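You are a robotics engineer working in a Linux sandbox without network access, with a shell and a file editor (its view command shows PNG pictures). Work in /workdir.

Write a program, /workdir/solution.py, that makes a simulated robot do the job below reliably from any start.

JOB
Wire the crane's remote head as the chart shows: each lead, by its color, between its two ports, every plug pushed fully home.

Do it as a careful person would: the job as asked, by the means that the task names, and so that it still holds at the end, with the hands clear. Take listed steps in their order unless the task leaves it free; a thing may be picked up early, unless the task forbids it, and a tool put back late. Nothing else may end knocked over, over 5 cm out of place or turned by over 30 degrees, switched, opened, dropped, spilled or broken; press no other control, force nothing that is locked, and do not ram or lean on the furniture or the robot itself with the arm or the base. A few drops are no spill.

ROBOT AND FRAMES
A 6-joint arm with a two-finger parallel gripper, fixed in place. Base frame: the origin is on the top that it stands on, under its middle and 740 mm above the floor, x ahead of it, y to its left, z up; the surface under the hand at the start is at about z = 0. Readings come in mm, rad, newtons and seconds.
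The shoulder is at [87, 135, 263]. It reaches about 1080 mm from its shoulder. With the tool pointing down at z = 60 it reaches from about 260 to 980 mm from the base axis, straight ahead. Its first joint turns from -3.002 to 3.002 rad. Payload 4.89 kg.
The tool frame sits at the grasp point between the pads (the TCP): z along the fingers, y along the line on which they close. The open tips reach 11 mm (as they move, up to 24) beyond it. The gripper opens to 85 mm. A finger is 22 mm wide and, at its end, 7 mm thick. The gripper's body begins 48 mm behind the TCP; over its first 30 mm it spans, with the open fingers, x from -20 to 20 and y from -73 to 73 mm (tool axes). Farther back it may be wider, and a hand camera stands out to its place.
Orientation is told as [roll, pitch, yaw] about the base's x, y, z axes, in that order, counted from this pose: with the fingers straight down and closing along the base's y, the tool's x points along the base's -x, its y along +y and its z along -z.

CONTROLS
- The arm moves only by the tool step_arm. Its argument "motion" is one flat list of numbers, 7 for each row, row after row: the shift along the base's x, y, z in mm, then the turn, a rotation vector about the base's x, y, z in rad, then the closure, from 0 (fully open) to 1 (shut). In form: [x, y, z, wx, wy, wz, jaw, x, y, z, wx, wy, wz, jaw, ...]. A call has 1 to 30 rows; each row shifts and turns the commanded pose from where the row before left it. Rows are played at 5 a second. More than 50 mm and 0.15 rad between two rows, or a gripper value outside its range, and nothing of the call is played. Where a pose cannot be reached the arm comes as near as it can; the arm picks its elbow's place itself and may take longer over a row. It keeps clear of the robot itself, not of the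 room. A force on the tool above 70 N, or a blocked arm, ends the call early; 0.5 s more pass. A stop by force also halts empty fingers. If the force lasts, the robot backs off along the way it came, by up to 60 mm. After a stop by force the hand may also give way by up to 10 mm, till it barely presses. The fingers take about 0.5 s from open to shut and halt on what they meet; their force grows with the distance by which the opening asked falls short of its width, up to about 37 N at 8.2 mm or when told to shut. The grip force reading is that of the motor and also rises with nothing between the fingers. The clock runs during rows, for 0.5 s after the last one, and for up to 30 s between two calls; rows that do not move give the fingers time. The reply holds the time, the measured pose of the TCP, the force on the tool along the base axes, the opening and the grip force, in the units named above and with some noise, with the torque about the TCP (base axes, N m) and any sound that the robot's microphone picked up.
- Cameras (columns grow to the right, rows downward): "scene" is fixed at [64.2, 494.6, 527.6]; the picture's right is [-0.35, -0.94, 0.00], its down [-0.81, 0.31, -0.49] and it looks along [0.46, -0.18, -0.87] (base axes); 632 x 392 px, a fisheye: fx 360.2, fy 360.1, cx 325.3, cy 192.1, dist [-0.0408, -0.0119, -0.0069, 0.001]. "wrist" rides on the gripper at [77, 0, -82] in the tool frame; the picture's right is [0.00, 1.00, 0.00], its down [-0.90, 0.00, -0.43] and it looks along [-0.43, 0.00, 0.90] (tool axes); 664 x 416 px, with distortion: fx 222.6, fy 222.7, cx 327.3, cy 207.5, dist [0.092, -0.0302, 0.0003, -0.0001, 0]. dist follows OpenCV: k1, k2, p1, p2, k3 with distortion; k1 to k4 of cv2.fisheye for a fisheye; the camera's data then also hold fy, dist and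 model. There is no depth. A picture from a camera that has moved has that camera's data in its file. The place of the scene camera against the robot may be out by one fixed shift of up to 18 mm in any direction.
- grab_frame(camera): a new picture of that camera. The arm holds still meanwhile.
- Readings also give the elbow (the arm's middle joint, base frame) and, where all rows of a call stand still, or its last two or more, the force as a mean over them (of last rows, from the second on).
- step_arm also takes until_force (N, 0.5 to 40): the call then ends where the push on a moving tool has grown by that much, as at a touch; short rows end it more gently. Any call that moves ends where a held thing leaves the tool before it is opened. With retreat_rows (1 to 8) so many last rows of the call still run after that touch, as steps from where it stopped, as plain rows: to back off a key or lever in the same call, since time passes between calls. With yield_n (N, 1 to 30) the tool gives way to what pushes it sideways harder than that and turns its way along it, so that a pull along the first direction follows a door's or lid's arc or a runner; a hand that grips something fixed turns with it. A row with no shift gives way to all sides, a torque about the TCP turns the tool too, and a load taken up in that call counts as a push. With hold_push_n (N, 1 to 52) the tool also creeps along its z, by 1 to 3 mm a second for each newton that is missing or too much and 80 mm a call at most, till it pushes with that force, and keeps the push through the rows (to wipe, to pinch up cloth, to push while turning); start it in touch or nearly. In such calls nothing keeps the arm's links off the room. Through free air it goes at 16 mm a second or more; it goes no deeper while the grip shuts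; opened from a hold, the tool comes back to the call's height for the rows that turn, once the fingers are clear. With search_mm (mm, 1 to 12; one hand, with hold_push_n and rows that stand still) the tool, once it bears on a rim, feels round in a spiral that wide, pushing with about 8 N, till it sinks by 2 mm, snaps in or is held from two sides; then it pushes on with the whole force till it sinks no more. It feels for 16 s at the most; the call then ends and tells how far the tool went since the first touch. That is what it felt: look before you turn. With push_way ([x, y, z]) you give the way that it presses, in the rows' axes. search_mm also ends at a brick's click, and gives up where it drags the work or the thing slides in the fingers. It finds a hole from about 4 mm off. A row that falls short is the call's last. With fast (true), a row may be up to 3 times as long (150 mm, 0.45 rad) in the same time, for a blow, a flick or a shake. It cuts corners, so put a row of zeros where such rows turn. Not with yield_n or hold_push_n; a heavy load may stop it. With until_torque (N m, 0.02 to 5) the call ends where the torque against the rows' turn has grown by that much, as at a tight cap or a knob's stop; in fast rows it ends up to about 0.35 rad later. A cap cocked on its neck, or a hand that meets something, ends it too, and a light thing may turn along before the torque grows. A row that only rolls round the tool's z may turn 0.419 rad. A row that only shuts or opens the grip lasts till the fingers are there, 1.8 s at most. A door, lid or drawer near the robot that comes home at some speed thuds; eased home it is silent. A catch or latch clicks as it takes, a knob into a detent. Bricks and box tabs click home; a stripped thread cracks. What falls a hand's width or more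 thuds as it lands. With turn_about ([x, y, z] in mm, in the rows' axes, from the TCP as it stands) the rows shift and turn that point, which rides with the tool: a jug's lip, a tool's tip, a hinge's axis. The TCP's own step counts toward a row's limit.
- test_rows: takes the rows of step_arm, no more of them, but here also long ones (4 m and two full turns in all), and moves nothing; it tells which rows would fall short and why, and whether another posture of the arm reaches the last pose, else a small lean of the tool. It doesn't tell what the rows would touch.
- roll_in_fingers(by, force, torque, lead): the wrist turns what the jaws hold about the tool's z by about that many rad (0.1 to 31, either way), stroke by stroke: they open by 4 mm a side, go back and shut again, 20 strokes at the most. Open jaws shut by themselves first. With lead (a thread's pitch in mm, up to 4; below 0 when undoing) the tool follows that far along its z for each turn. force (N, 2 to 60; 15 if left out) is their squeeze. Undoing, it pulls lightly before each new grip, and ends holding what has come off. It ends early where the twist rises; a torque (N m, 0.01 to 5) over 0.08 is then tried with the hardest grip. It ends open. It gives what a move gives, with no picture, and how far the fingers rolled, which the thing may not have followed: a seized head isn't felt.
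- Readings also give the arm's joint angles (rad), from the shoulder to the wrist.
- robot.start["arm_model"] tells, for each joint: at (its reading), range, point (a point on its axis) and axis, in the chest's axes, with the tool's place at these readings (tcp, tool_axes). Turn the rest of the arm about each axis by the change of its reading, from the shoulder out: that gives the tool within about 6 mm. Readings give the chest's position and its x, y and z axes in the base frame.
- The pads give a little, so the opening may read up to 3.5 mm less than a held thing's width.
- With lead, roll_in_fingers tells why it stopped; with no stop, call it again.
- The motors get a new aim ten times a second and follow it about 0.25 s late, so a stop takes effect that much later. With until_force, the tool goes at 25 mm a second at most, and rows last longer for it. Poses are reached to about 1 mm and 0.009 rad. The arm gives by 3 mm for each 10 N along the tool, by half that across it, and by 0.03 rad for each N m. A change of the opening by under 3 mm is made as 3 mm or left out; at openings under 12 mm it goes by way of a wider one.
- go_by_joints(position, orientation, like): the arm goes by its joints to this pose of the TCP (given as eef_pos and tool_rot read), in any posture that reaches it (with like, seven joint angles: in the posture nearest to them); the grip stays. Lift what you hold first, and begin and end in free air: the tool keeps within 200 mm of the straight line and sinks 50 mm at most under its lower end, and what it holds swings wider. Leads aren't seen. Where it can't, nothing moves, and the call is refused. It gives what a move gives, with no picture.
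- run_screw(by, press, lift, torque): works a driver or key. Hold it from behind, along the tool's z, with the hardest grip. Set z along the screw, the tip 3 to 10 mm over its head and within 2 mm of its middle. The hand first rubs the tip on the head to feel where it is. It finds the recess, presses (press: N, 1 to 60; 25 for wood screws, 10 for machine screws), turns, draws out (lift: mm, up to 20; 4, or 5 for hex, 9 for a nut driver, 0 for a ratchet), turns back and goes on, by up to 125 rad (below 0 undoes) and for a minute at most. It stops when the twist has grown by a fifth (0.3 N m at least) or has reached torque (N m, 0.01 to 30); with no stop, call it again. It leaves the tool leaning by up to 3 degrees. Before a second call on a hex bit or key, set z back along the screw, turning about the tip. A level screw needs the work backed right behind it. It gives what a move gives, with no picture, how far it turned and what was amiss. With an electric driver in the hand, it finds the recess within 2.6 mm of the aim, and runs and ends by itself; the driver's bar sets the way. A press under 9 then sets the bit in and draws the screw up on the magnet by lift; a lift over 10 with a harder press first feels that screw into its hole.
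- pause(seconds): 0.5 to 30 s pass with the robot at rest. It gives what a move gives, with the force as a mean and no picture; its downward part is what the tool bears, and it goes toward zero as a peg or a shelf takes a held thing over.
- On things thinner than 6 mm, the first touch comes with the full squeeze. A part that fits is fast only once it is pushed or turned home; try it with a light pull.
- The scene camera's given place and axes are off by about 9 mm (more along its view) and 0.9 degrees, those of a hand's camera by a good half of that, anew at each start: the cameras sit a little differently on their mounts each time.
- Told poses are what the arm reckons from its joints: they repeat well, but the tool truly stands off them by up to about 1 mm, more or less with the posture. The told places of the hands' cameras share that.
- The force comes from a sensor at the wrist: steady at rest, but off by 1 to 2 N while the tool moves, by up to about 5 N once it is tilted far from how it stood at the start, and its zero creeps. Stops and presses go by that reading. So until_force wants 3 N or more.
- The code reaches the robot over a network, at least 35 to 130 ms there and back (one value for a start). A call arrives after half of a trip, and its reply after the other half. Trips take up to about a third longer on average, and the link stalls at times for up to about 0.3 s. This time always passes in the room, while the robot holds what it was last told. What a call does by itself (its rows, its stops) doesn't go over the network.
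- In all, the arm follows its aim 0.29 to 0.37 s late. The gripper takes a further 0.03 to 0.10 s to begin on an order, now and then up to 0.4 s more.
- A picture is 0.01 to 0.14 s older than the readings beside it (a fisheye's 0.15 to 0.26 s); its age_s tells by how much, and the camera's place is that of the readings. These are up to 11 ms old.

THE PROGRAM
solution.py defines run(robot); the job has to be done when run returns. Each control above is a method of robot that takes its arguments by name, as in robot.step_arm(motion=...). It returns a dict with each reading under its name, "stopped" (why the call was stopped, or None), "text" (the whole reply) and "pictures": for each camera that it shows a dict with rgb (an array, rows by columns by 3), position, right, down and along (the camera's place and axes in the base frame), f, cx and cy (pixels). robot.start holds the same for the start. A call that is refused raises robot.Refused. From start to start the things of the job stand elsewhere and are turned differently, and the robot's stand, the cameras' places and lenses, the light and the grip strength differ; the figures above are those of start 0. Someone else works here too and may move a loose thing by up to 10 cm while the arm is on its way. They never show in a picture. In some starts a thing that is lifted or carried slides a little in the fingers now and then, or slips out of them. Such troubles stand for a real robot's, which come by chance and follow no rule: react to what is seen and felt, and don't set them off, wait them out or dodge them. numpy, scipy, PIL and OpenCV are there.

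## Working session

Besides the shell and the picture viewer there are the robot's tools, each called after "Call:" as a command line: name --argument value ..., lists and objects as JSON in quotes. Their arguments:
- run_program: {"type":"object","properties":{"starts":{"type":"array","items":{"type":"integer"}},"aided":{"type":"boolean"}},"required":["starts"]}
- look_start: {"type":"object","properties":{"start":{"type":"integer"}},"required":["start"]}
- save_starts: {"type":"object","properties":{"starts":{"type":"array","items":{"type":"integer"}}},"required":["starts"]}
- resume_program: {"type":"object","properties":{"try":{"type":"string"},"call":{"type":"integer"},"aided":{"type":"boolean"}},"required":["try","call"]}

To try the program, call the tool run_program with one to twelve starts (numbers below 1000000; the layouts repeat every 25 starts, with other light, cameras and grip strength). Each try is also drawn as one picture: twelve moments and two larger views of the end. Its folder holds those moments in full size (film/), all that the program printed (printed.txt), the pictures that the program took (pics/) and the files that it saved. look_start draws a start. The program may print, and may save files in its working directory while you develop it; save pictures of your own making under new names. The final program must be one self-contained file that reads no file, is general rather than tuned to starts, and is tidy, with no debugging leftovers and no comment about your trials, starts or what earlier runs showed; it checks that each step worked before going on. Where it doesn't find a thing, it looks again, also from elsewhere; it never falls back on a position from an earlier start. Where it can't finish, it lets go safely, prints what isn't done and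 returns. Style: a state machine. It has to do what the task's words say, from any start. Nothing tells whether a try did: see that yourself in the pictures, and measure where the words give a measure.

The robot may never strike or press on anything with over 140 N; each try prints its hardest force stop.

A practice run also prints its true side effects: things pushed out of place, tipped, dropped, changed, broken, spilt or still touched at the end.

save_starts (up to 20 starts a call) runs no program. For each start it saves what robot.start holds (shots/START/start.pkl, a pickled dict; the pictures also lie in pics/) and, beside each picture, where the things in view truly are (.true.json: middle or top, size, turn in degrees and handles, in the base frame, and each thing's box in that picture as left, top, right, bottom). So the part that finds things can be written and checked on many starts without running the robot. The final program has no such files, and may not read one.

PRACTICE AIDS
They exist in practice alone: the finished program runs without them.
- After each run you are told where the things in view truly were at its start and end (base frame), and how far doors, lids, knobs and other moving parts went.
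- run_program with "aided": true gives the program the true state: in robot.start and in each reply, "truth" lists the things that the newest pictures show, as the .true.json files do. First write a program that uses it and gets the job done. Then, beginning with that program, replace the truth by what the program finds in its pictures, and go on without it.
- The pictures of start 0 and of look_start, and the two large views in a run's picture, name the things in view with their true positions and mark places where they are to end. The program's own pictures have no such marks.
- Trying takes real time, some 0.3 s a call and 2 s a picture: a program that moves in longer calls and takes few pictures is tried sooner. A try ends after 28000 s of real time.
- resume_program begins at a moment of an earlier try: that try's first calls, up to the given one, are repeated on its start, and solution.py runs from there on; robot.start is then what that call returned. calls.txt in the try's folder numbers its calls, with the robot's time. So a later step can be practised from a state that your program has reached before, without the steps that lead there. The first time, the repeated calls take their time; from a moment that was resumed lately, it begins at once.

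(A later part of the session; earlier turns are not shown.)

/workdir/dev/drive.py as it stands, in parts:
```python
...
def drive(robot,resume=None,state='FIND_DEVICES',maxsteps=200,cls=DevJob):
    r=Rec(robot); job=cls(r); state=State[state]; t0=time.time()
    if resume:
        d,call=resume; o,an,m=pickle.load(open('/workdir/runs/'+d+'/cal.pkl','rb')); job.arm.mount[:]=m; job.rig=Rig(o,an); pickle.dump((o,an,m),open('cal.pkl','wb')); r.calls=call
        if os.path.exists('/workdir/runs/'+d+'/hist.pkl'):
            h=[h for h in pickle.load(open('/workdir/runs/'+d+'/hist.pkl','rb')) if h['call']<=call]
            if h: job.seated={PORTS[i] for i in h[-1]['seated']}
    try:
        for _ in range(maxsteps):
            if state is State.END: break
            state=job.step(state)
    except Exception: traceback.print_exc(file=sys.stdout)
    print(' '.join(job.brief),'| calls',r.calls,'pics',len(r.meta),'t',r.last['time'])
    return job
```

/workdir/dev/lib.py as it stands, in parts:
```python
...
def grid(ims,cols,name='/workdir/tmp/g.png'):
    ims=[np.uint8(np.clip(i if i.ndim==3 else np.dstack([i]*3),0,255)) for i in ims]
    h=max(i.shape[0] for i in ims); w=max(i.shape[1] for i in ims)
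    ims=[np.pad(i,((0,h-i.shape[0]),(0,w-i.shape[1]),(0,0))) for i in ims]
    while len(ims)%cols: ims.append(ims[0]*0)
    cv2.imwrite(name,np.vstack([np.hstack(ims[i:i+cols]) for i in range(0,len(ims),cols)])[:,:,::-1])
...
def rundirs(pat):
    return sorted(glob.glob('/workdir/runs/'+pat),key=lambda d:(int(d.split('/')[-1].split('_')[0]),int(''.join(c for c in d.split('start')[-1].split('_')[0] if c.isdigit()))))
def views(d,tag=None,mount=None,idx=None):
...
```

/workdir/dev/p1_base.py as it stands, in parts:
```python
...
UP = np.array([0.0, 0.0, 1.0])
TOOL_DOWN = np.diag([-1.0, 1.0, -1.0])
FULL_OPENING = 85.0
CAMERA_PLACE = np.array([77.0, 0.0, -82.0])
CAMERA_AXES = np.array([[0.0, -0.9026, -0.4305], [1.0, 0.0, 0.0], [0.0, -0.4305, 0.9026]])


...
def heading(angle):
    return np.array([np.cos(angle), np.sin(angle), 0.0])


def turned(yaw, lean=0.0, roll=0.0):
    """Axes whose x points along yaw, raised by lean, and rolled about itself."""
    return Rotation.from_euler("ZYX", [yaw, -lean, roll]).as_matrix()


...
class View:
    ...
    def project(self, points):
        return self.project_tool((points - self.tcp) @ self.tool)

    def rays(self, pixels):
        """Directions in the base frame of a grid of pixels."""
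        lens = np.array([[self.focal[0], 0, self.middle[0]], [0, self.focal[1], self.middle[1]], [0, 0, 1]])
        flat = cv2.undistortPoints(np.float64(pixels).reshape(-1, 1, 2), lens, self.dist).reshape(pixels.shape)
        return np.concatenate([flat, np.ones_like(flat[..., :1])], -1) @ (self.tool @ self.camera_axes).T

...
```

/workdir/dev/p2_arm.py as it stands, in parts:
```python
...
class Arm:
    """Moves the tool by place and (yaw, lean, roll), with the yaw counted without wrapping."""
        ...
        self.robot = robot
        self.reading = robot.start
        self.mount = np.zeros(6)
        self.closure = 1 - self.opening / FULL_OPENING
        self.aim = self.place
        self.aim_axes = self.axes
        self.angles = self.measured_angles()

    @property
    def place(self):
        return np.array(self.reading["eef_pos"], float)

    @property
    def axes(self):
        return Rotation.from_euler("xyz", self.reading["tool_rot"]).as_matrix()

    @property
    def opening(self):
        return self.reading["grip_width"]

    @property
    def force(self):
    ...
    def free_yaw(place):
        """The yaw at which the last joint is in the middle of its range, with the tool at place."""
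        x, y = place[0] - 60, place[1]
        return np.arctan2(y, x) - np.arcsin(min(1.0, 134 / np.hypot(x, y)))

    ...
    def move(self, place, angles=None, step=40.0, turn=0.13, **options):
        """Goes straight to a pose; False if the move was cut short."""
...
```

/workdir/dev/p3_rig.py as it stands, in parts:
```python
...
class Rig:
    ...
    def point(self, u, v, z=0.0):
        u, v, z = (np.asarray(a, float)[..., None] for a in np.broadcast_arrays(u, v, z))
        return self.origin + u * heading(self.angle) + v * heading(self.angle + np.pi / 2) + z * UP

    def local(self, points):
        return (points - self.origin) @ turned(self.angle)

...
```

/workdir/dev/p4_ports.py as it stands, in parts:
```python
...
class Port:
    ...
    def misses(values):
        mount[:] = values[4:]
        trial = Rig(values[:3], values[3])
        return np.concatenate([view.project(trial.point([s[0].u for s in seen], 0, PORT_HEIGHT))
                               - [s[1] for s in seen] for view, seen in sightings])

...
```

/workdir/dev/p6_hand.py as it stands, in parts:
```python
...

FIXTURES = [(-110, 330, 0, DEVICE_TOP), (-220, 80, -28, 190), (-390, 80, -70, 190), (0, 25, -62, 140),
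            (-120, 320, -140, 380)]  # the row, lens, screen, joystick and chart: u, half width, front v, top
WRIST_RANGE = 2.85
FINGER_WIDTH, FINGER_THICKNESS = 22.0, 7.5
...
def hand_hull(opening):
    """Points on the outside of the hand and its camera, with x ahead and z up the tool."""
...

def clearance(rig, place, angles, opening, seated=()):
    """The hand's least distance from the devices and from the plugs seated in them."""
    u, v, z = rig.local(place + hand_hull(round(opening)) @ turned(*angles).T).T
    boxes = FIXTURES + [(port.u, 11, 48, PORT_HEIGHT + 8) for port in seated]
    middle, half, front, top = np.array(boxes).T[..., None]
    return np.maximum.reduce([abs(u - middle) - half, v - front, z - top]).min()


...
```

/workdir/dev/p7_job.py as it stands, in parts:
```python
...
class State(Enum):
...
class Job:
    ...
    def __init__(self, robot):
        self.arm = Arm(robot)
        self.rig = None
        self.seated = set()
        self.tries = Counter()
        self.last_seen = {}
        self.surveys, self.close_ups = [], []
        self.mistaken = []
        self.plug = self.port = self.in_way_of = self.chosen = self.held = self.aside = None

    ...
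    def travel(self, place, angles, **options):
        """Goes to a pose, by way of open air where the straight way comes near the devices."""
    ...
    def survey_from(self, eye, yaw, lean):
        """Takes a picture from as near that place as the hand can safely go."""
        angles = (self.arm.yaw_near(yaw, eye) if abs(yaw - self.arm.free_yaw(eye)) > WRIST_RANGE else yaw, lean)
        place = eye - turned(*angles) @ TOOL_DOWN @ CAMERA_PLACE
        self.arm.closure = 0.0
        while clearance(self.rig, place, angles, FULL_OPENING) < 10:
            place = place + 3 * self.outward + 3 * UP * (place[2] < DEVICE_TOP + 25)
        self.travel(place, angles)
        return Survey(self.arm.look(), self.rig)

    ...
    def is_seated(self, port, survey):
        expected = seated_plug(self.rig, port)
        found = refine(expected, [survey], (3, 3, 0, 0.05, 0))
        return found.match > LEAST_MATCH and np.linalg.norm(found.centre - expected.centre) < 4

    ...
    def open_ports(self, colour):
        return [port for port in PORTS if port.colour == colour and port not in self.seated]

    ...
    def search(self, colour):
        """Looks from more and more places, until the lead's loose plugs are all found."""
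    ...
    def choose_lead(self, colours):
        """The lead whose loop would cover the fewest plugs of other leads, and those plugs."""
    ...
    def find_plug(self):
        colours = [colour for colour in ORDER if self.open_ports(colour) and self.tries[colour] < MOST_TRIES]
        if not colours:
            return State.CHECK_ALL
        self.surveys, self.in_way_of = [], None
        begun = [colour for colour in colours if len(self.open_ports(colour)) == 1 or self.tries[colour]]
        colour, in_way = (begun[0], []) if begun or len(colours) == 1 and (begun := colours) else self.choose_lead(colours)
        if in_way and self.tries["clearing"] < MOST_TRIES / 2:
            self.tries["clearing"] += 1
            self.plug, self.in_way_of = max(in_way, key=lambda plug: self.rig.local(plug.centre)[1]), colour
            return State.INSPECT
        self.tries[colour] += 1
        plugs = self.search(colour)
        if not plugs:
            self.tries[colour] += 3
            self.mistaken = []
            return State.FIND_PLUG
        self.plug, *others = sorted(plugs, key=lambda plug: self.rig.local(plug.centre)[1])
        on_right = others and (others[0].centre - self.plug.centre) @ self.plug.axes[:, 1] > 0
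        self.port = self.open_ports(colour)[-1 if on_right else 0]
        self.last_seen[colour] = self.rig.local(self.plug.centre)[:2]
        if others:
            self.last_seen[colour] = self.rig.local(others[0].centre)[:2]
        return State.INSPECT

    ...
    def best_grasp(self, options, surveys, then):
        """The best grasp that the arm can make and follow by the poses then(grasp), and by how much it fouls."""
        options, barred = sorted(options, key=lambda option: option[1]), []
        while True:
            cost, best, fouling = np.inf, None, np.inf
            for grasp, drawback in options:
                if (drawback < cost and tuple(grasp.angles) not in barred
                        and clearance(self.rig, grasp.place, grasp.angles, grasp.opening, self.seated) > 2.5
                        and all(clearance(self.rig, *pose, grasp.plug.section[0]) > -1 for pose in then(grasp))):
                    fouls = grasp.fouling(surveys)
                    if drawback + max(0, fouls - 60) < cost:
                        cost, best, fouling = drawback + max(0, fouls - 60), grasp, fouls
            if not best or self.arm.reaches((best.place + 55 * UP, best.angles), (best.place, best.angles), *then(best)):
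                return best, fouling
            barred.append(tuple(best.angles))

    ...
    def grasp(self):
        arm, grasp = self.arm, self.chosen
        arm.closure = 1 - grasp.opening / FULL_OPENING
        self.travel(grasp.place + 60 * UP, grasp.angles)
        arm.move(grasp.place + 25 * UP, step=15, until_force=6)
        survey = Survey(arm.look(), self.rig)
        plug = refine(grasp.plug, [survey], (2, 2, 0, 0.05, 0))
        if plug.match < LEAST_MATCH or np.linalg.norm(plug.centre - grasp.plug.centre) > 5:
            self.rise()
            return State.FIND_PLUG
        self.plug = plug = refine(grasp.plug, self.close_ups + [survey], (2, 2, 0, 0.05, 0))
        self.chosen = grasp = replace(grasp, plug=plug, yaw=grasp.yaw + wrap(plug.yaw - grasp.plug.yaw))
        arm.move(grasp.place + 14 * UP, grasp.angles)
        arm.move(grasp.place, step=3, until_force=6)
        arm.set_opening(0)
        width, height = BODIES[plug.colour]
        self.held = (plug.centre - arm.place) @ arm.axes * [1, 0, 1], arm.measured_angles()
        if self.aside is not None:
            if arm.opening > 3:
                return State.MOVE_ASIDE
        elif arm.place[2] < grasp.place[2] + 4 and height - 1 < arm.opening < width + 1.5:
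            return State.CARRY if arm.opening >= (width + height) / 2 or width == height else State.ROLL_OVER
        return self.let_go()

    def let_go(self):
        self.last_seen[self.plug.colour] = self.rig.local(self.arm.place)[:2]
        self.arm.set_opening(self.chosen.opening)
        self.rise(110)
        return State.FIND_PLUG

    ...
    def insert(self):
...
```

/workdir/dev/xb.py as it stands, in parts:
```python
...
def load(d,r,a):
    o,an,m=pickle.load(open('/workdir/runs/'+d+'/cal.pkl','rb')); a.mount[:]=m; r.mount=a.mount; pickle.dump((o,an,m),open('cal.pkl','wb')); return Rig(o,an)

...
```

View /workdir/tmp/g.png

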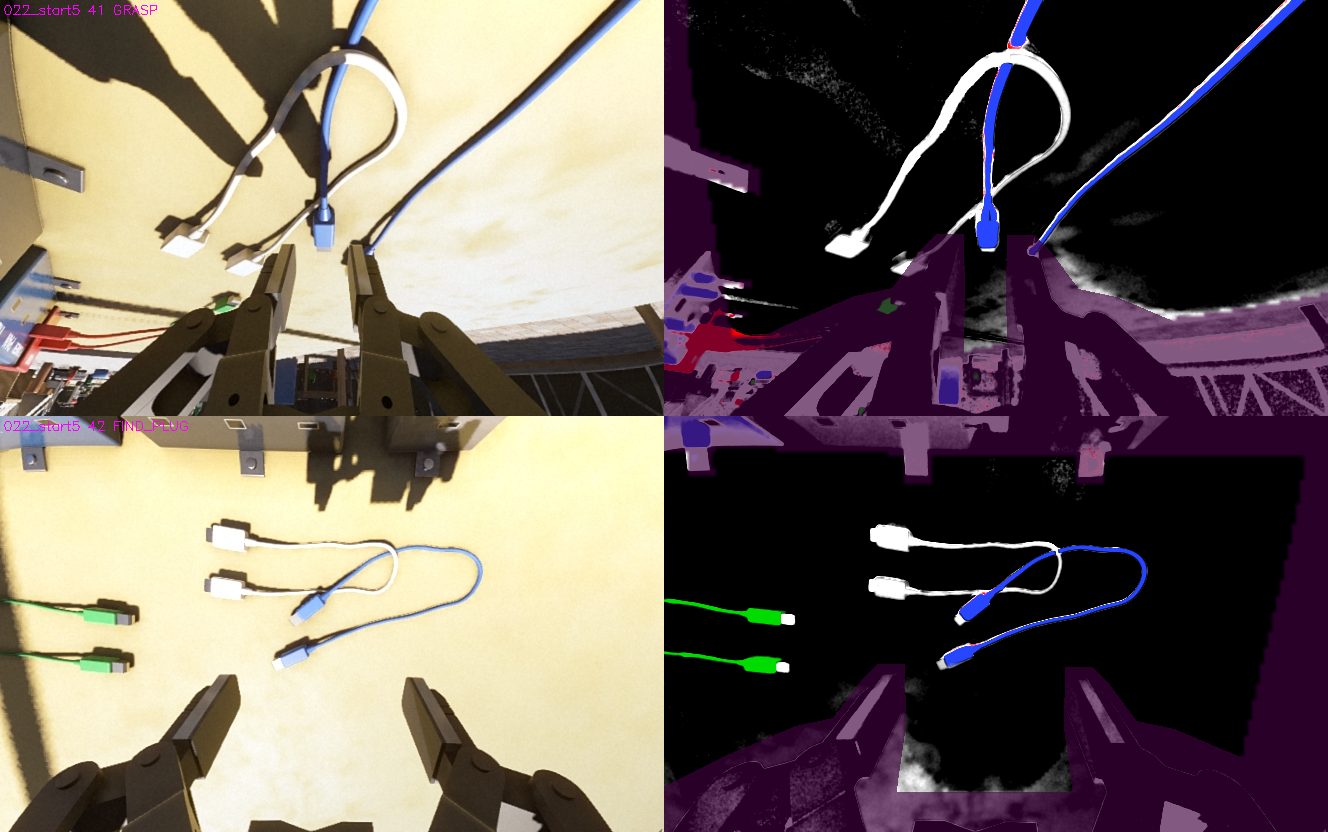

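```bash
cd /workdir; sed -n 129,141p runs/022_start5/moves.txt | cut -c1-200
```

```text
129 INSPECT t 189.0 10 {} [366.6, 467.8, 75.9] [-0.002, 0.14, 0.695] F [0.2, -0.4, -0.7] w 84.8 0.0 q7 0.051  []
130 PIC 39 INSPECT
131 INSPECT t 190.9 5 {} [449.7, 367.7, 75.4] [-0.002, 0.14, 0.695] F [-0.5, -0.5, -0.6] w 84.8 0.0 q7 -0.178  []
132 PIC 40 INSPECT
133 test_rows every row is in reach
134 GRASP t 193.3 6 {} [344.2, 365.9, 87.1] [0.0, -0.44, 0.689] F [0.1, 0.1, 1.1] w 30.1 0.2 q7 -0.086  []
135 GRASP t 195.5 4 {'until_force': 6} [345.5, 366.2, 59.8] [0.0, -0.445, 0.689] F [-0.2, -0.2, 1.0] w 30.1 0.0 q7 -0.086 stopped in row 4: the arm was blocked (forearm on something outside); the comm
136 PIC 41 GRASP
137 GRASP t 196.6 2 {} [346.1, 366.5, 60.9] [-0.002, -0.45, 0.688] F [-0.3, 0.4, 1.4] w 30.1 0.0 q7 -0.086 stopped in row 2: the arm was blocked (forearm on something outside); the commanded pose i []
138 GRASP t 197.6 13 {'until_force': 6} [346.9, 367.3, 62.1] [-0.002, -0.456, 0.687] F [0.0, 0.0, 1.5] w 30.1 0.0 q7 -0.086 stopped in row 3: the arm was blocked (forearm on something outside); the co
139 GRASP t 199.0 2 {} [346.9, 367.3, 62.1] [-0.002, -0.456, 0.687] F [-0.2, -0.1, 1.3] w 0.0 26.8 q7 -0.086  ['mean force: [-0.02, 0.16, 1.16]']
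140 GRASP t 200.3 2 {} [346.9, 367.3, 62.1] [-0.002, -0.456, 0.689] F [0.0, 0.2, 1.2] w 30.1 0.0 q7 -0.086  ['mean force: [-0.03, 0.16, 1.18]']
141 GRASP t 201.9 4 {} [346.8, 367.0, 109.8] [-0.002, -0.455, 0.688] F [-0.1, 0.5, 0.8] w 30.1 0.1 q7 -0.086  []
```

```bash
cd /workdir; grep -c "blocked" runs/0[12]*/moves.txt | grep -v ':0'; python - <<'E'
import pickle,json
s=pickle.load(open('/workdir/shots/0/start.pkl','rb'))
print(s.keys()); print(s['arm_model']); print(s['joint angles'],s['elbow'],s['eef_pos'])
import glob
for k in (5,):
    for f in glob.glob(f'/workdir/shots/{k}/pics/*.true.json')+glob.glob(f'/workdir/shots/{k}/*.true.json'):
        T=json.load(open(f)); T=T if isinstance(T,list) else T.get('things',T)
        for t in T:
            if 'plug' not in t['name'] and 'lead' not in t['name']: print(f[-25:],t)
E
ls runs/022_start5 runs/022_start5/film; grep -n "^13[4-9] " runs/022_start5/calls.txt | cut -c1-300
```

```text
runs/017_start0/moves.txt:2
runs/021_start0/moves.txt:1
runs/022_start5/moves.txt:18
runs/022_start6/moves.txt:1
dict_keys(['stopped', 'text', 'time', 'eef_pos', 'tool_rot', 'contact_force', 'moment', 'grip_width', 'grip_force', 'joint angles', 'elbow', 'chest position', 'chest axes', 'pictures', 'arm_model'])
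{'at': [-0.19373, -0.307, 0.0, 2.08183, 1.77535, 1.5708, -0.19286], 'range': [[-2.96706, 2.96706], [-1.65806, 1.95477], [0.0, 0.0], [0.03491, 2.86234], [-1.15192, 4.76475], [-2.96706, 2.96706], [-3.05433, 3.05433]], 'point': [[60.0, 0.0, 0.0], [86.6, 135.4, 0.0], [86.6, 135.4, 0.0], [-64.7, 31.6, 405.2], [312.0, -42.3, 325.8], [336.4, 82.3, 325.8], [434.6, 63.1, 225.8]], 'axis': [[0.0, 0.0, 1.0], [0.1925, 0.9813, 0.0], [0.0, 0.0, 0.0], [0.1925, 0.9813, 0.0], [-0.1925, -0.9813, 0.0], [-0.9813, 0.1925, -0.0006], [0.0006, 0.0, -1.0]], 'slides': [False, False, False, False, False, False, False], 'tcp': [434.7, 63.1, 83.8], 'tool_axes': [[-1.0, 0.0008, -0.0006], [0.0008, 1.0, 0.0], [0.0006, 0.0, -1.0]]}
[-0.194, -0.307, 0.0, 2.082, 1.775, 1.571, -0.194] [-65.0, 31.9, 667.9] [434.6, 63.1, 346.7]
/pics/000_wrist.true.json {'name': 'wiring chart', 'centre': [520.0, -19.0, 183.0], 'size': [420.0, 183.0, 365.0], 'yaw': 180.0, 'tilt': 0, 'foot_top_z': [0.0, 365.0], 'box': [-39, 119, 189, 446]}
/pics/000_scene.true.json {'name': 'wiring chart', 'centre': [520.0, -19.0, 183.0], 'size': [420.0, 183.0, 365.0], 'yaw': 180.0, 'tilt': 0, 'foot_top_z': [0.0, 365.0], 'box': [491, -29, 697, 281]}
runs/022_start5:
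cal.pkl
calls.txt
film
film.png
hist.pkl
log.txt
meta.pkl
moves.txt
pics
printed.txt
solution.py

runs/022_start5/film:
00_0s.png
01_25s.png
02_68s.png
03_91s.png
04_128s.png
05_160s.png
06_225s.png
07_281s.png
08_395s.png
09_491s.png
10_640s.png
11_681s.png
134:134 193.3 s step_arm
135:135 195.5 s step_arm
136:136 195.6 s grab_frame
137:137 196.6 s step_arm
138:138 197.6 s step_arm
139:139 199.0 s step_arm
```

```bash
cd /workdir; grep -h "blocked" runs/017_start0/moves.txt runs/021_start0/moves.txt runs/022_start6/moves.txt | cut -c1-230; python - <<'E'
import sys; sys.path.insert(0,'/workdir')
from dev.lib import *
ims=[cv2.imread('runs/022_start5/film/07_281s.png')[:,:,::-1]]
V=views('runs/022_start5',idx=[2,4]); V+=views('runs/022_start6',idx=[4])
grid(ims+[v.rgb for v in V],2)
E
```

```text
4  t 62.7 3 {} [437.8, 295.0, 55.8] [0.004, -0.44, 0.012] F [0.6, 0.1, -0.5] w 36.7 0.0 q7 0.426 stopped in row 3: the arm was blocked (forearm on something outside); the commanded pose i []
5  t 63.7 4 {'until_force': 8} [438.2, 295.4, 56.7] [0.007, -0.445, 0.01] F [0.0, 0.5, -0.4] w 36.7 0.0 q7 0.426 stopped in row 2: the arm was blocked (forearm on something outside); the commanded pose i []
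158 GRASP t 260.2 6 {'until_force': 6} [422.2, 349.4, 47.2] [-0.002, 0.583, 3.086] F [1.0, 1.3, 0.0] w 35.5 0.0 q7 -2.498 stopped in row 3: the arm was blocked; the commanded pose is now the measured one []
119 GRASP t 177.3 6 {'until_force': 6} [460.0, -77.8, 30.0] [0.005, -0.354, -0.822] F [0.4, -1.6, -0.6] w 36.4 0.1 q7 0.349 stopped in row 6: the arm was blocked (forearm on something outside); the commanded pose i []
```

View /workdir/tmp/g.png

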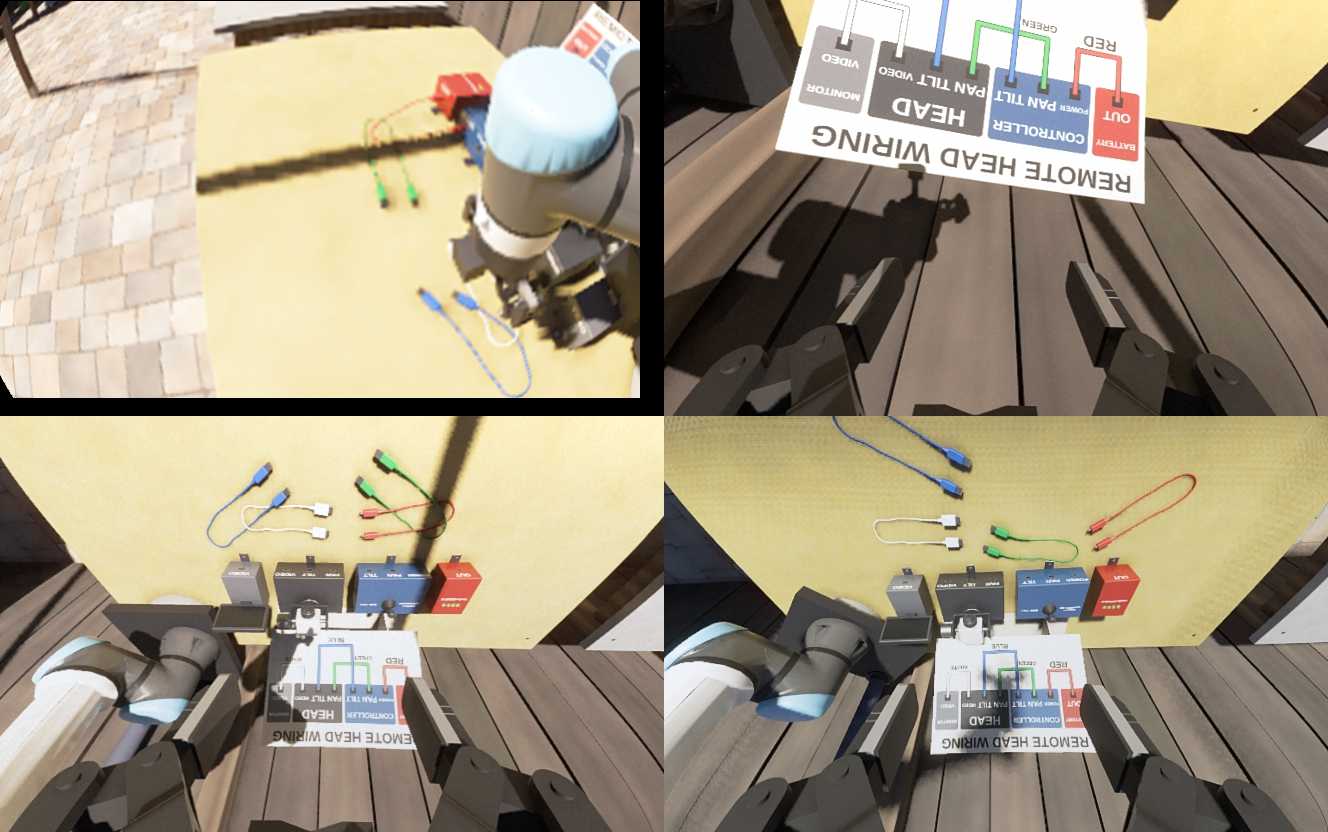

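```bash
cd /workdir; cat > tmp/d1.py <<'E'
import sys; sys.path.insert(0,'/workdir')
from dev.lib import *
def links(place,axes):
    wrist=place+242*axes[:,2]
    x,y=wrist[0]-60,wrist[1]; b=np.arctan2(y,x)-np.arcsin(min(1,134/np.hypot(x,y)))
    out,left=heading(b),heading(b+np.pi/2)
    A=np.cross(left,axes[:,2]); A/=np.linalg.norm(A)
    P4=wrist-100*A; W=P4-127*left
    sh=np.array([60,0,263.])+7*left
    d=W-sh; r=np.linalg.norm(d); a=(425**2-392**2+r*r)/(2*r); h=np.sqrt(max(0,425**2-a*a))
    E=sh+d/r*a+np.cross(d/r,left)*h
    return sh,E,W,P4,wrist,left
if __name__=='__main__':
  print(np.round(links(np.array([434.6,63.1,346.7]),np.eye(3))))
  for run,p,r in (('018_start0',(437.8,295,55.8),(0.004,-0.44,0.012)),('022_start5',(345.5,366.2,59.8),(0,-0.445,0.689)),('022_start6',(460,-77.8,30),(0.005,-0.354,-0.822)),('018_start0',(422.2,349.4,47.2),(-0.002,0.583,3.086))):
    o,an,m=pickle.load(open(f'runs/{run}/cal.pkl','rb')); rig=Rig(o,an)
    L=links(np.array(p),Rotation.from_euler('xyz',r).as_matrix())
    print(run,'E,W,P4,P5',np.round(rig.local(np.array(L[1:5]))).astype(int).tolist(),'left',np.round(L[5]@turned(an),2))
E
python tmp/d1.py; sed -n 150,160p runs/021_start0/moves.txt | cut -c1-160; grep -n "^158 " runs/021_start0/moves.txt | cut -c1-50
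```

```text
[[ 61.   7. 263.]
 [-65.  32. 668.]
 [312. -42. 589.]
 [336.  82. 589.]
 [435.  63. 589.]
 [  0.   1.   0.]]
018_start0 E,W,P4,P5 [[-383, -121, 623], [-329, -93, 236], [-387, 20, 236], [-305, 62, 275]] left [-0.46  0.89  0.  ]
022_start5 E,W,P4,P5 [[-402, -102, 626], [-379, -86, 235], [-450, 19, 235], [-375, 69, 278]] left [-0.56  0.83  0.  ]
022_start6 E,W,P4,P5 [[-375, -54, 616], [-391, -59, 224], [-432, 61, 224], [-343, 92, 257]] left [-0.33  0.94  0.  ]
018_start0 E,W,P4,P5 [[-377, -58, 595], [-341, -29, 205], [-421, 70, 205], [-351, 126, 249]] left [-0.63  0.78  0.  ]
125:158 GRASP t 260.2 6 {'until_force': 6} [422.2,
```

```bash
cd /workdir; cat > tmp/d2.py <<'E'
import sys,re; sys.path.insert(0,'/workdir')
from dev.lib import *
from tmp.d1 import links
F=[(-110, 330, 0, 76), (-220, 80, -28, 190), (-390, 80, -70, 190), (0, 25, -62, 140),(-110,235,-140,120),(-110,235,-200,240),(-110,235,-260,380)]
def armclr(rig,p,ax):
    sh,E,W,P4,P5,left=links(p,ax)
    pts=np.concatenate([np.linspace(E,W,10),np.linspace(W-20*left,P4,5),np.linspace(P4,P5,3)])
    u,v,z=rig.local(pts).T; mid,half,front,top=np.array(F,float).T[...,None]
    D=np.linalg.norm(np.maximum([abs(u-mid)-half,v-front,z-top],0),axis=0)
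    i=np.unravel_index(D.argmin(),D.shape); return D.min(),i,np.round(rig.local(pts[i[1]]))
out=[]
for d in rundirs('019*')+rundirs('02*'):
    o,an,m=pickle.load(open(d+'/cal.pkl','rb')); rig=Rig(o,an); R=[]
    for l in open(d+'/moves.txt'):
        m=re.search(r'\} (\[.*?\]) (\[.*?\]) F',l)
        if m:
            c=armclr(rig,np.array(eval(m.group(1))),Rotation.from_euler('xyz',eval(m.group(2))).as_matrix()); R.append((c[0],'blocked' in l,l.split()[0],l.split()[1],tuple(int(x) for x in c[1]),c[2].tolist()))
    R.sort(); print(d[-10:],[('%.0f'%r[0],)+r[2:] for r in R if not r[1]][:2],'BLOCKED',['%.0f'%r[0] for r in R if r[1]][:3])
E
python tmp/d2.py
```

```text
019_start1 [('77', '475', 'GRASP', (1, 10), [-290.0, -32.0, 267.0]), ('78', '474', 'GRASP', (1, 10), [-290.0, -33.0, 268.0])] BLOCKED []
019_start2 [('34', '44', 'GRASP', (2, 10), [-381.0, -47.0, 216.0]), ('35', '45', 'GRASP', (2, 10), [-381.0, -47.0, 216.0])] BLOCKED []
019_start3 [('62', '406', 'INSPECT', (6, 10), [-17.0, -198.0, 339.0]), ('62', '382', 'GRASP', (5, 10), [-171.0, -147.0, 273.0])] BLOCKED []
019_start4 [('32', '239', 'GRASP', (2, 10), [-379.0, -51.0, 216.0]), ('62', '238', 'GRASP', (2, 10), [-379.0, -52.0, 250.0])] BLOCKED []Traceback (most recent call last):
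  File "/workdir/tmp/d2.py", line 13, in <module>
    o,an,m=pickle.load(open(d+'/cal.pkl','rb')); rig=Rig(o,an); R=[]
                       ~~~~^^^^^^^^^^^^^^^^^^^
FileNotFoundError: [Errno 2] No such file or directory: '/workdir/runs/020_start3/cal.pkl'
```

```bash
cd /workdir; sed -i "s/rundirs('019\*')+rundirs('02\*')/rundirs('02[12]*')/" tmp/d2.py; python tmp/d2.py; python - <<'E'
import sys; sys.path.insert(0,'/workdir')
from dev.lib import *
ims=[]
for r,idx in (('022_start5',[5,7,8]),('022_start1',[5,7,8])):
    d=rundirs(r)[0]; o,an,m=pickle.load(open(d+'/cal.pkl','rb')); rig=Rig(o,an)
    for v in views(d,mount=m,idx=idx): ims.append(v.rgb)
grid(ims,3)
E
```

```text
021_start0 [('17', '157', 'GRASP', (2, 10), [-332.0, -57.0, 201.0]), ('24', '155', 'GRASP', (2, 10), [-332.0, -58.0, 211.0])] BLOCKED ['29']
022_start1 [('76', '87', 'GRASP', (1, 10), [-160.0, -43.0, 266.0]), ('77', '86', 'GRASP', (1, 10), [-159.0, -44.0, 267.0])] BLOCKED []
022_start3 [('32', '207', 'GRASP', (1, 10), [-264.0, -14.0, 219.0]), ('33', '206', 'GRASP', (1, 10), [-264.0, -15.0, 220.0])] BLOCKED []
022_start4 [('36', '368', 'GRASP', (1, 10), [-221.0, -15.0, 223.0]), ('36', '367', 'GRASP', (1, 10), [-221.0, -15.0, 223.0])] BLOCKED []
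022_start5 [('45', '234', 'GRASP', (2, 9), [-379.0, -85.0, 235.0]), ('45', '215', 'GRASP', (2, 9), [-379.0, -86.0, 235.0])] BLOCKED ['45', '45', '45']
022_start6 [('34', '120', 'GRASP', (2, 10), [-384.0, -78.0, 224.0]), ('47', '118', 'GRASP', (2, 10), [-385.0, -78.0, 237.0])] BLOCKED ['34']
022_start8 [('15', '121', 'GRASP', (2, 10), [-382.0, -55.0, 187.0]), ('15', '122', 'GRASP', (2, 10), [-382.0, -55.0, 188.0])] BLOCKED []
```

View /workdir/tmp/g.png

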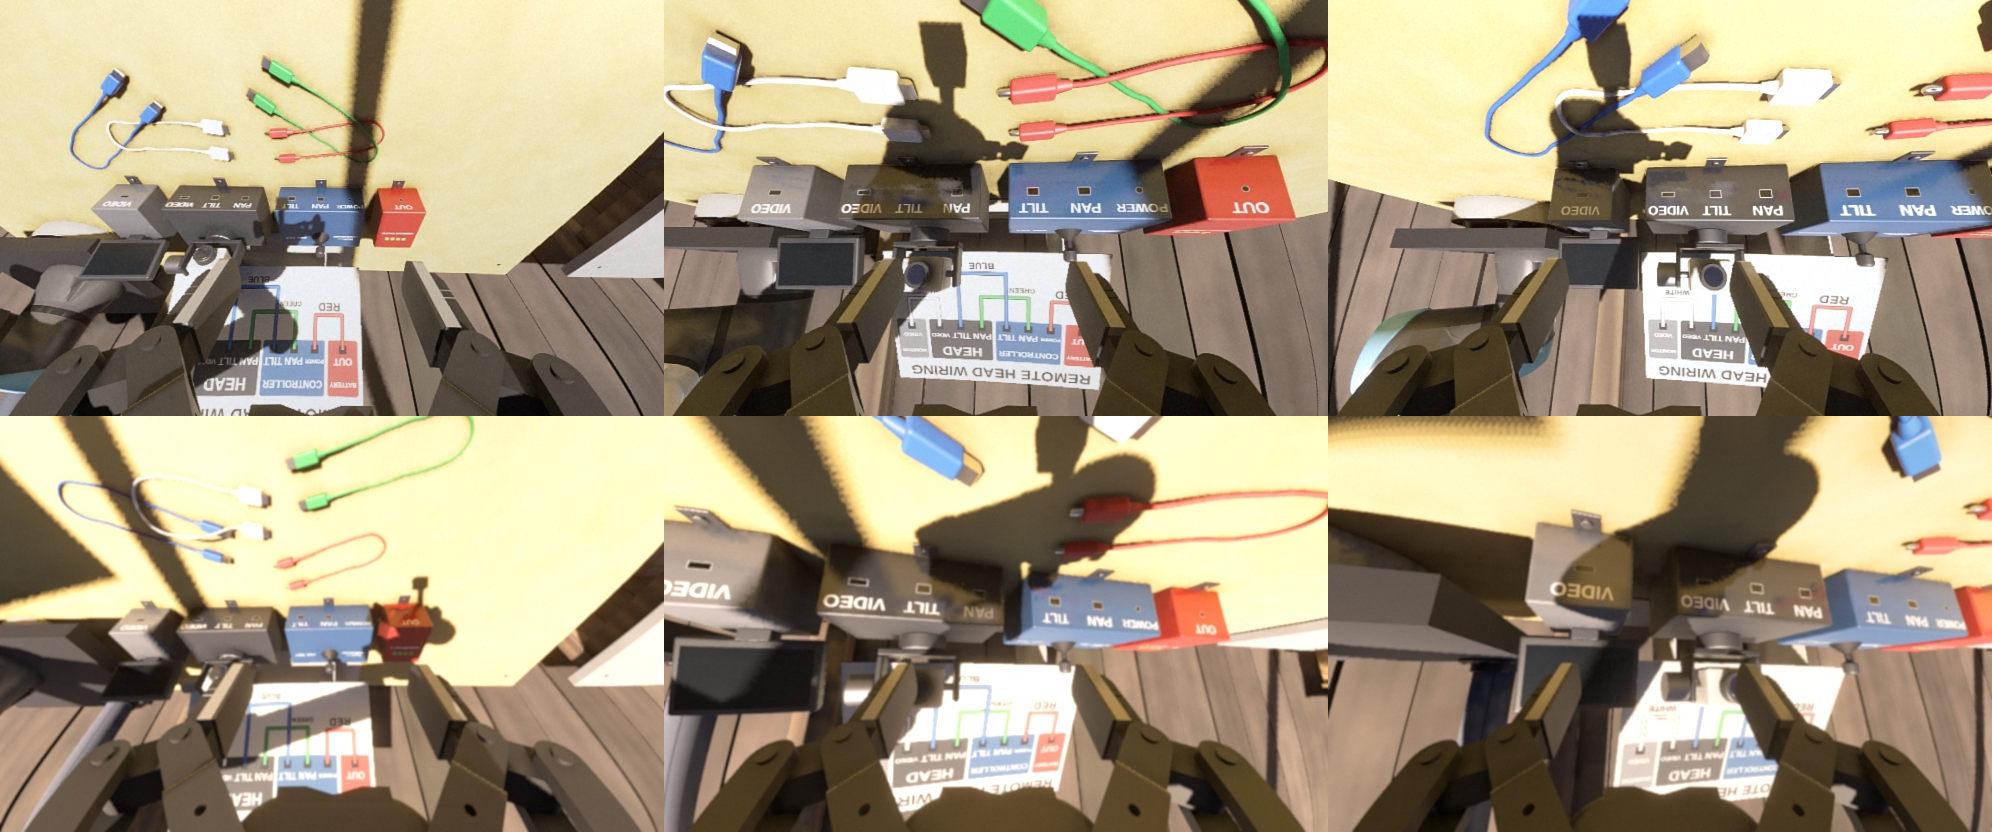

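```bash
cd /workdir; python - <<'E'
import sys; sys.path.insert(0,'/workdir')
from dev.lib import *
d=rundirs('022_start5')[0]; o,an,m=pickle.load(open(d+'/cal.pkl','rb')); rig=Rig(o,an)
V=views(d,mount=m,idx=[4,5,7,8])
def tri(obs):
    A=np.zeros((3,3));b=np.zeros(3)
    for v,p in obs:
        r=v.rays(np.array([p],float))[0]; r/=np.linalg.norm(r); P=np.eye(3)-np.outer(r,r); A+=P; b+=P@v.place
    return np.round(rig.local(np.linalg.solve(A,b)))
for a,b,c in (((97,240),(119,237),(228,236)),((163,238),(204,236),(315,236)),((78,280),(114,289),(227,289)),((150,281),(202,289),(312,289))):
    print(tri([(V[1],a),(V[2],b),(V[3],c)]))
print('lens',tri([(V[1],(203,253)),(V[2],(274,274)),(V[3],(385,275))]))
ims=[]
F=[(-220, 80, -28, 190), (-390, 80, -70, 190), (0, 25, -62, 140)]
for v in V[:2]+views(d,mount=m,idx=[11,13]):
    k=3; c=np.int32(np.clip(v.project(rig.point(-290,-70,140)),(110,70),(554,346))); off=c-[110,70]
    im=cv2.resize(v.rgb[off[1]:off[1]+140,off[0]:off[0]+220],None,fx=k,fy=k,interpolation=cv2.INTER_CUBIC).copy()
    for mid,h,f,t in F:
        P=rig.point([mid-h,mid+h,mid+h,mid-h],[f,f,-118,-118],t); cv2.polylines(im,[np.int32((v.project(P)-off)*k)],True,(255,0,255),1)
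    ims.append(np.uint8(255*(im/255)**.6))
grid(ims,2)
E
```

```text
[-464.  -89.   86.]
[-317.  -73.   88.]
[-460. -104.  167.]
[-322. -106.  168.]
lens [-207.  -55.  142.]
```

View /workdir/tmp/g.png

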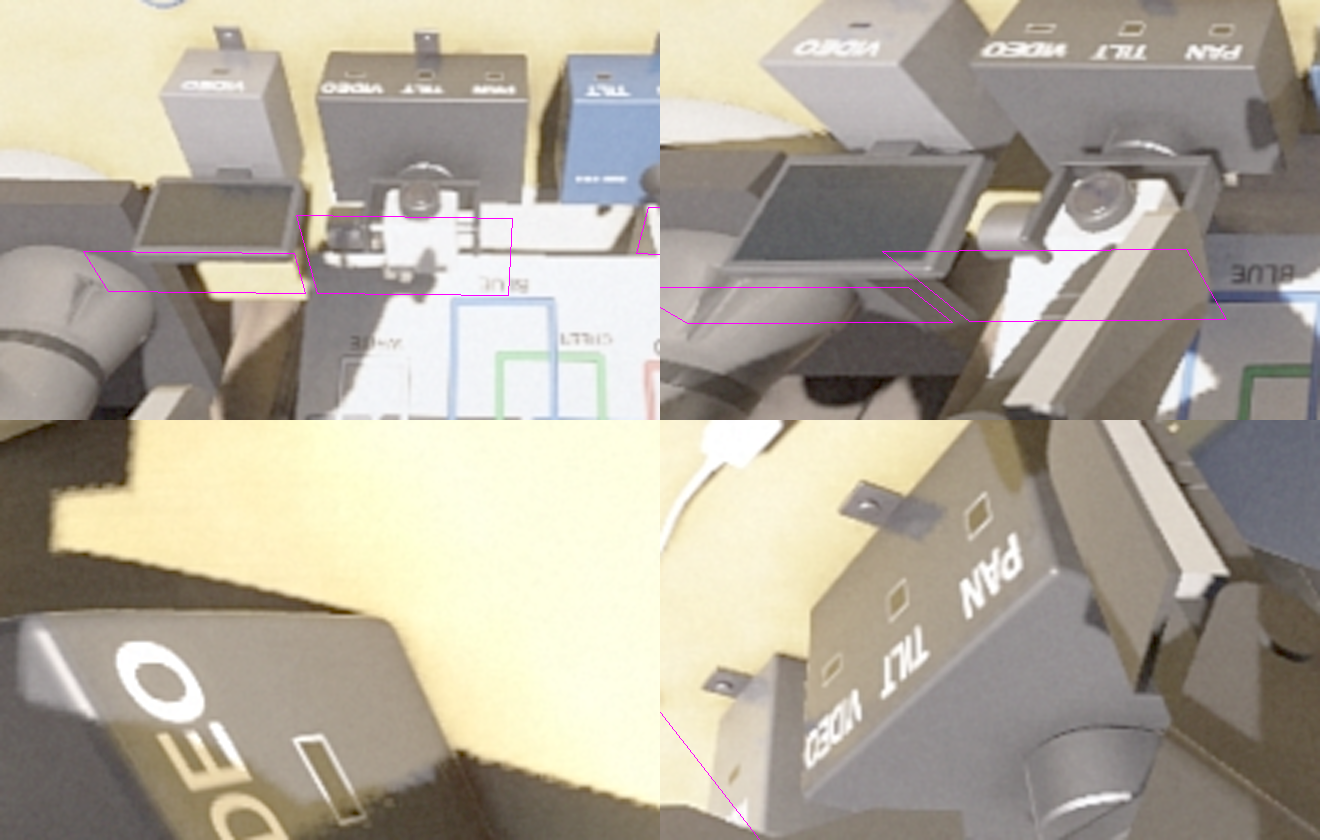

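```bash
cd /workdir; python - <<'E'
import re
p=open('dev/p6_hand.py').read()
p=p.replace('''FIXTURES = [(-110, 330, 0, DEVICE_TOP), (-220, 80, -28, 190), (-390, 80, -70, 190), (0, 25, -62, 140),
            (-120, 320, -140, 380)]  # the row, lens, screen, joystick and chart: u, half width, front v, top
''','''# Boxes round the row, the head's camera, the screen, the joystick and the chart: u, half width, front v, top.
FIXTURES = [(-110, 330, 0, DEVICE_TOP), (-220, 80, -35, 190), (-390, 80, -80, 190), (0, 25, -62, 140),
            (-110, 240, -140, 120), (-110, 240, -200, 240), (-110, 240, -260, 380)]
LINK_RADIUS = 52.0
''')
p=p.replace('''def clearance(rig, place, angles, opening, seated=()):
    """The hand's least distance from the devices and from the plugs seated in them."""
    u, v, z = rig.local(place + hand_hull(round(opening)) @ turned(*angles).T).T
    boxes = FIXTURES + [(port.u, 11, 48, PORT_HEIGHT + 8) for port in seated]
    middle, half, front, top = np.array(boxes).T[..., None]
    return np.maximum.reduce([abs(u - middle) - half, v - front, z - top]).min()
''','''def arm_spine(place, axes):
    """Points along the forearm and the wrist, with the tool at this pose."""
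    last = place + 242 * axes[:, 2]
    left = heading(Arm.free_yaw(last) + np.pi / 2)
    across = np.cross(left, axes[:, 2])
    middle = last - 100 * across / np.linalg.norm(across)
    first = middle - 127 * left
    shoulder = SHOULDER + 7 * left
    span = np.linalg.norm(first - shoulder)
    way = (first - shoulder) / span
    along = (UPPER_ARM ** 2 - FOREARM ** 2 + span ** 2) / (2 * span)
    elbow = shoulder + along * way + np.sqrt(max(0, UPPER_ARM ** 2 - along ** 2)) * np.cross(way, left)
    return np.concatenate([np.linspace(elbow, first, 10), np.linspace(first - 15 * left, middle, 5), [last]])


def clearance(rig, place, angles, opening, seated=()):
    """The least distance of hand and arm from the devices and from the plugs seated in them."""
    boxes = FIXTURES + [(port.u, 11, 48, PORT_HEIGHT + 8) for port in seated]
    middle, half, front, top = np.array(boxes).T[..., None]

    def beyond(points):
        u, v, z = rig.local(points).T
        return np.array([abs(u - middle) - half, v - front, z - top])

    axes = turned(*angles)
    return min(beyond(place + hand_hull(round(opening)) @ axes.T).max(0).min(),
               np.linalg.norm(np.maximum(beyond(arm_spine(place, axes)), 0), axis=0).min() - LINK_RADIUS)
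''')
p=p.replace('''    @property
    def tip(self):''','''    @property
    def kind(self):
        return self.plug.colour, np.cos(self.yaw - self.plug.yaw) > 0, self.lean, self.roll

    @property
    def tip(self):''')
open('dev/p6_hand.py','w').write(p)
p=open('dev/p1_base.py').read()
p=p.replace("FULL_OPENING = 85.0\n","FULL_OPENING = 85.0\nSHOULDER = np.array([60.0, 0.0, 263.0])\nUPPER_ARM, FOREARM, WRIST_OFFSET = 425.0, 392.0, 134.0\n")
open('dev/p1_base.py','w').write(p)
p=open('dev/p2_arm.py').read()
p=p.replace('''        x, y = place[0] - 60, place[1]
        return np.arctan2(y, x) - np.arcsin(min(1.0, 134 / np.hypot(x, y)))''','''        x, y, _ = place - SHOULDER
        return np.arctan2(y, x) - np.arcsin(min(1.0, WRIST_OFFSET / np.hypot(x, y)))''')
open('dev/p2_arm.py','w').write(p)
p=open('dev/p7_job.py').read()
p=p.replace('''        while clearance(self.rig, place, angles, FULL_OPENING) < 10:
            place =''','''        for _ in range(80):
            if clearance(self.rig, place, angles, FULL_OPENING) > 10:
                break
            place =''')
p=p.replace('''        options, barred = sorted(options, key=lambda option: option[1]), []
''','''        options = sorted(((grasp, drawback + 120 * self.misses[grasp.kind]) for grasp, drawback in options),
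                         key=lambda option: option[1])
        barred = []
''')
p=p.replace("        self.tries = Counter()\n","        self.tries, self.misses = Counter(), Counter()\n")
p=p.replace('''        self.travel(grasp.place + 60 * UP, grasp.angles)
        arm.move(grasp.place + 25 * UP, step=15, until_force=6)
        survey =''','''        self.misses[grasp.kind] += 1
        if not (self.travel(grasp.place + 60 * UP, grasp.angles)
                and arm.move(grasp.place + 25 * UP, step=15, until_force=6)):
            return self.let_go()
        survey =''')
p=p.replace('''        if self.aside is not None:
            if arm.opening > 3:
                return State.MOVE_ASIDE
        elif arm.place[2] < grasp.place[2] + 4 and height - 1 < arm.opening < width + 1.5:
            return State.CARRY if arm.opening >= (width + height) / 2 or width == height else State.ROLL_OVER
        return self.let_go()
''','''        well_held = arm.place[2] < grasp.place[2] + 4 and height - 1 < arm.opening < width + 1.5
        if not (well_held or self.aside is not None and arm.opening > 3):
            return self.let_go()
        self.misses[grasp.kind] -= 1
        if self.aside is not None:
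            return State.MOVE_ASIDE
        return State.CARRY if arm.opening >= (width + height) / 2 or width == height else State.ROLL_OVER
''')
p=p.replace('''        begun = [colour for colour in colours if len(self.open_ports(colour)) == 1 or self.tries[colour]]
        colour, in_way = (begun[0], []) if begun or len(colours) == 1 and (begun := colours) else self.choose_lead(colours)
''','''        colours = [colour for colour in colours if self.tries[colour]][:1] or colours
        colour, in_way = self.choose_lead(colours) if len(colours) > 1 else (colours[0], [])
''')
p=p.replace("np.linalg.norm(found.centre - expected.centre) < 4","np.linalg.norm(found.centre - expected.centre) < 6")
open('dev/p7_job.py','w').write(p)
p=open('dev/drive.py').read()
p=p.replace("    print(' '.join(job.brief),","    mv=open('moves.txt').read()\n    print(' '.join(job.brief),'|',{w:mv.count(w) for w in ('blocked','pop','thud','leaves','left the','slid','out of reach') if w in mv},")
open('dev/drive.py','w').write(p)
E
grep -ho "heard[^]]*" runs/0[12]*/moves.txt | cut -c1-60 | sort | uniq -c | sort -rn | head; grep -ho "stopped in row [0-9]*: .\{40\}" runs/0[12]*/moves.txt | cut -d: -f2 | sort | uniq -c; python -c "
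import sys; sys.path.insert(0,'/workdir')
from dev.lib import *
print(np.round(arm_spine(np.array([434.6,63.1,346.7]),np.eye(3)))[[0,9,14,15]])"
```

```text
     93 heard: snap'
      3 heard: pop'
      1  it sank and bears again, or is held from
     21  the arm was blocked (forearm on somethin
      1  the arm was blocked; the commanded pose 
     23  the force on the tool changed by as much
      3  the force on the tool passed its limit a
      1  the held thing left the tool; the comman
[[-65.  32. 668.]
 [312. -42. 589.]
 [336.  82. 589.]
 [435.  63. 589.]]
```

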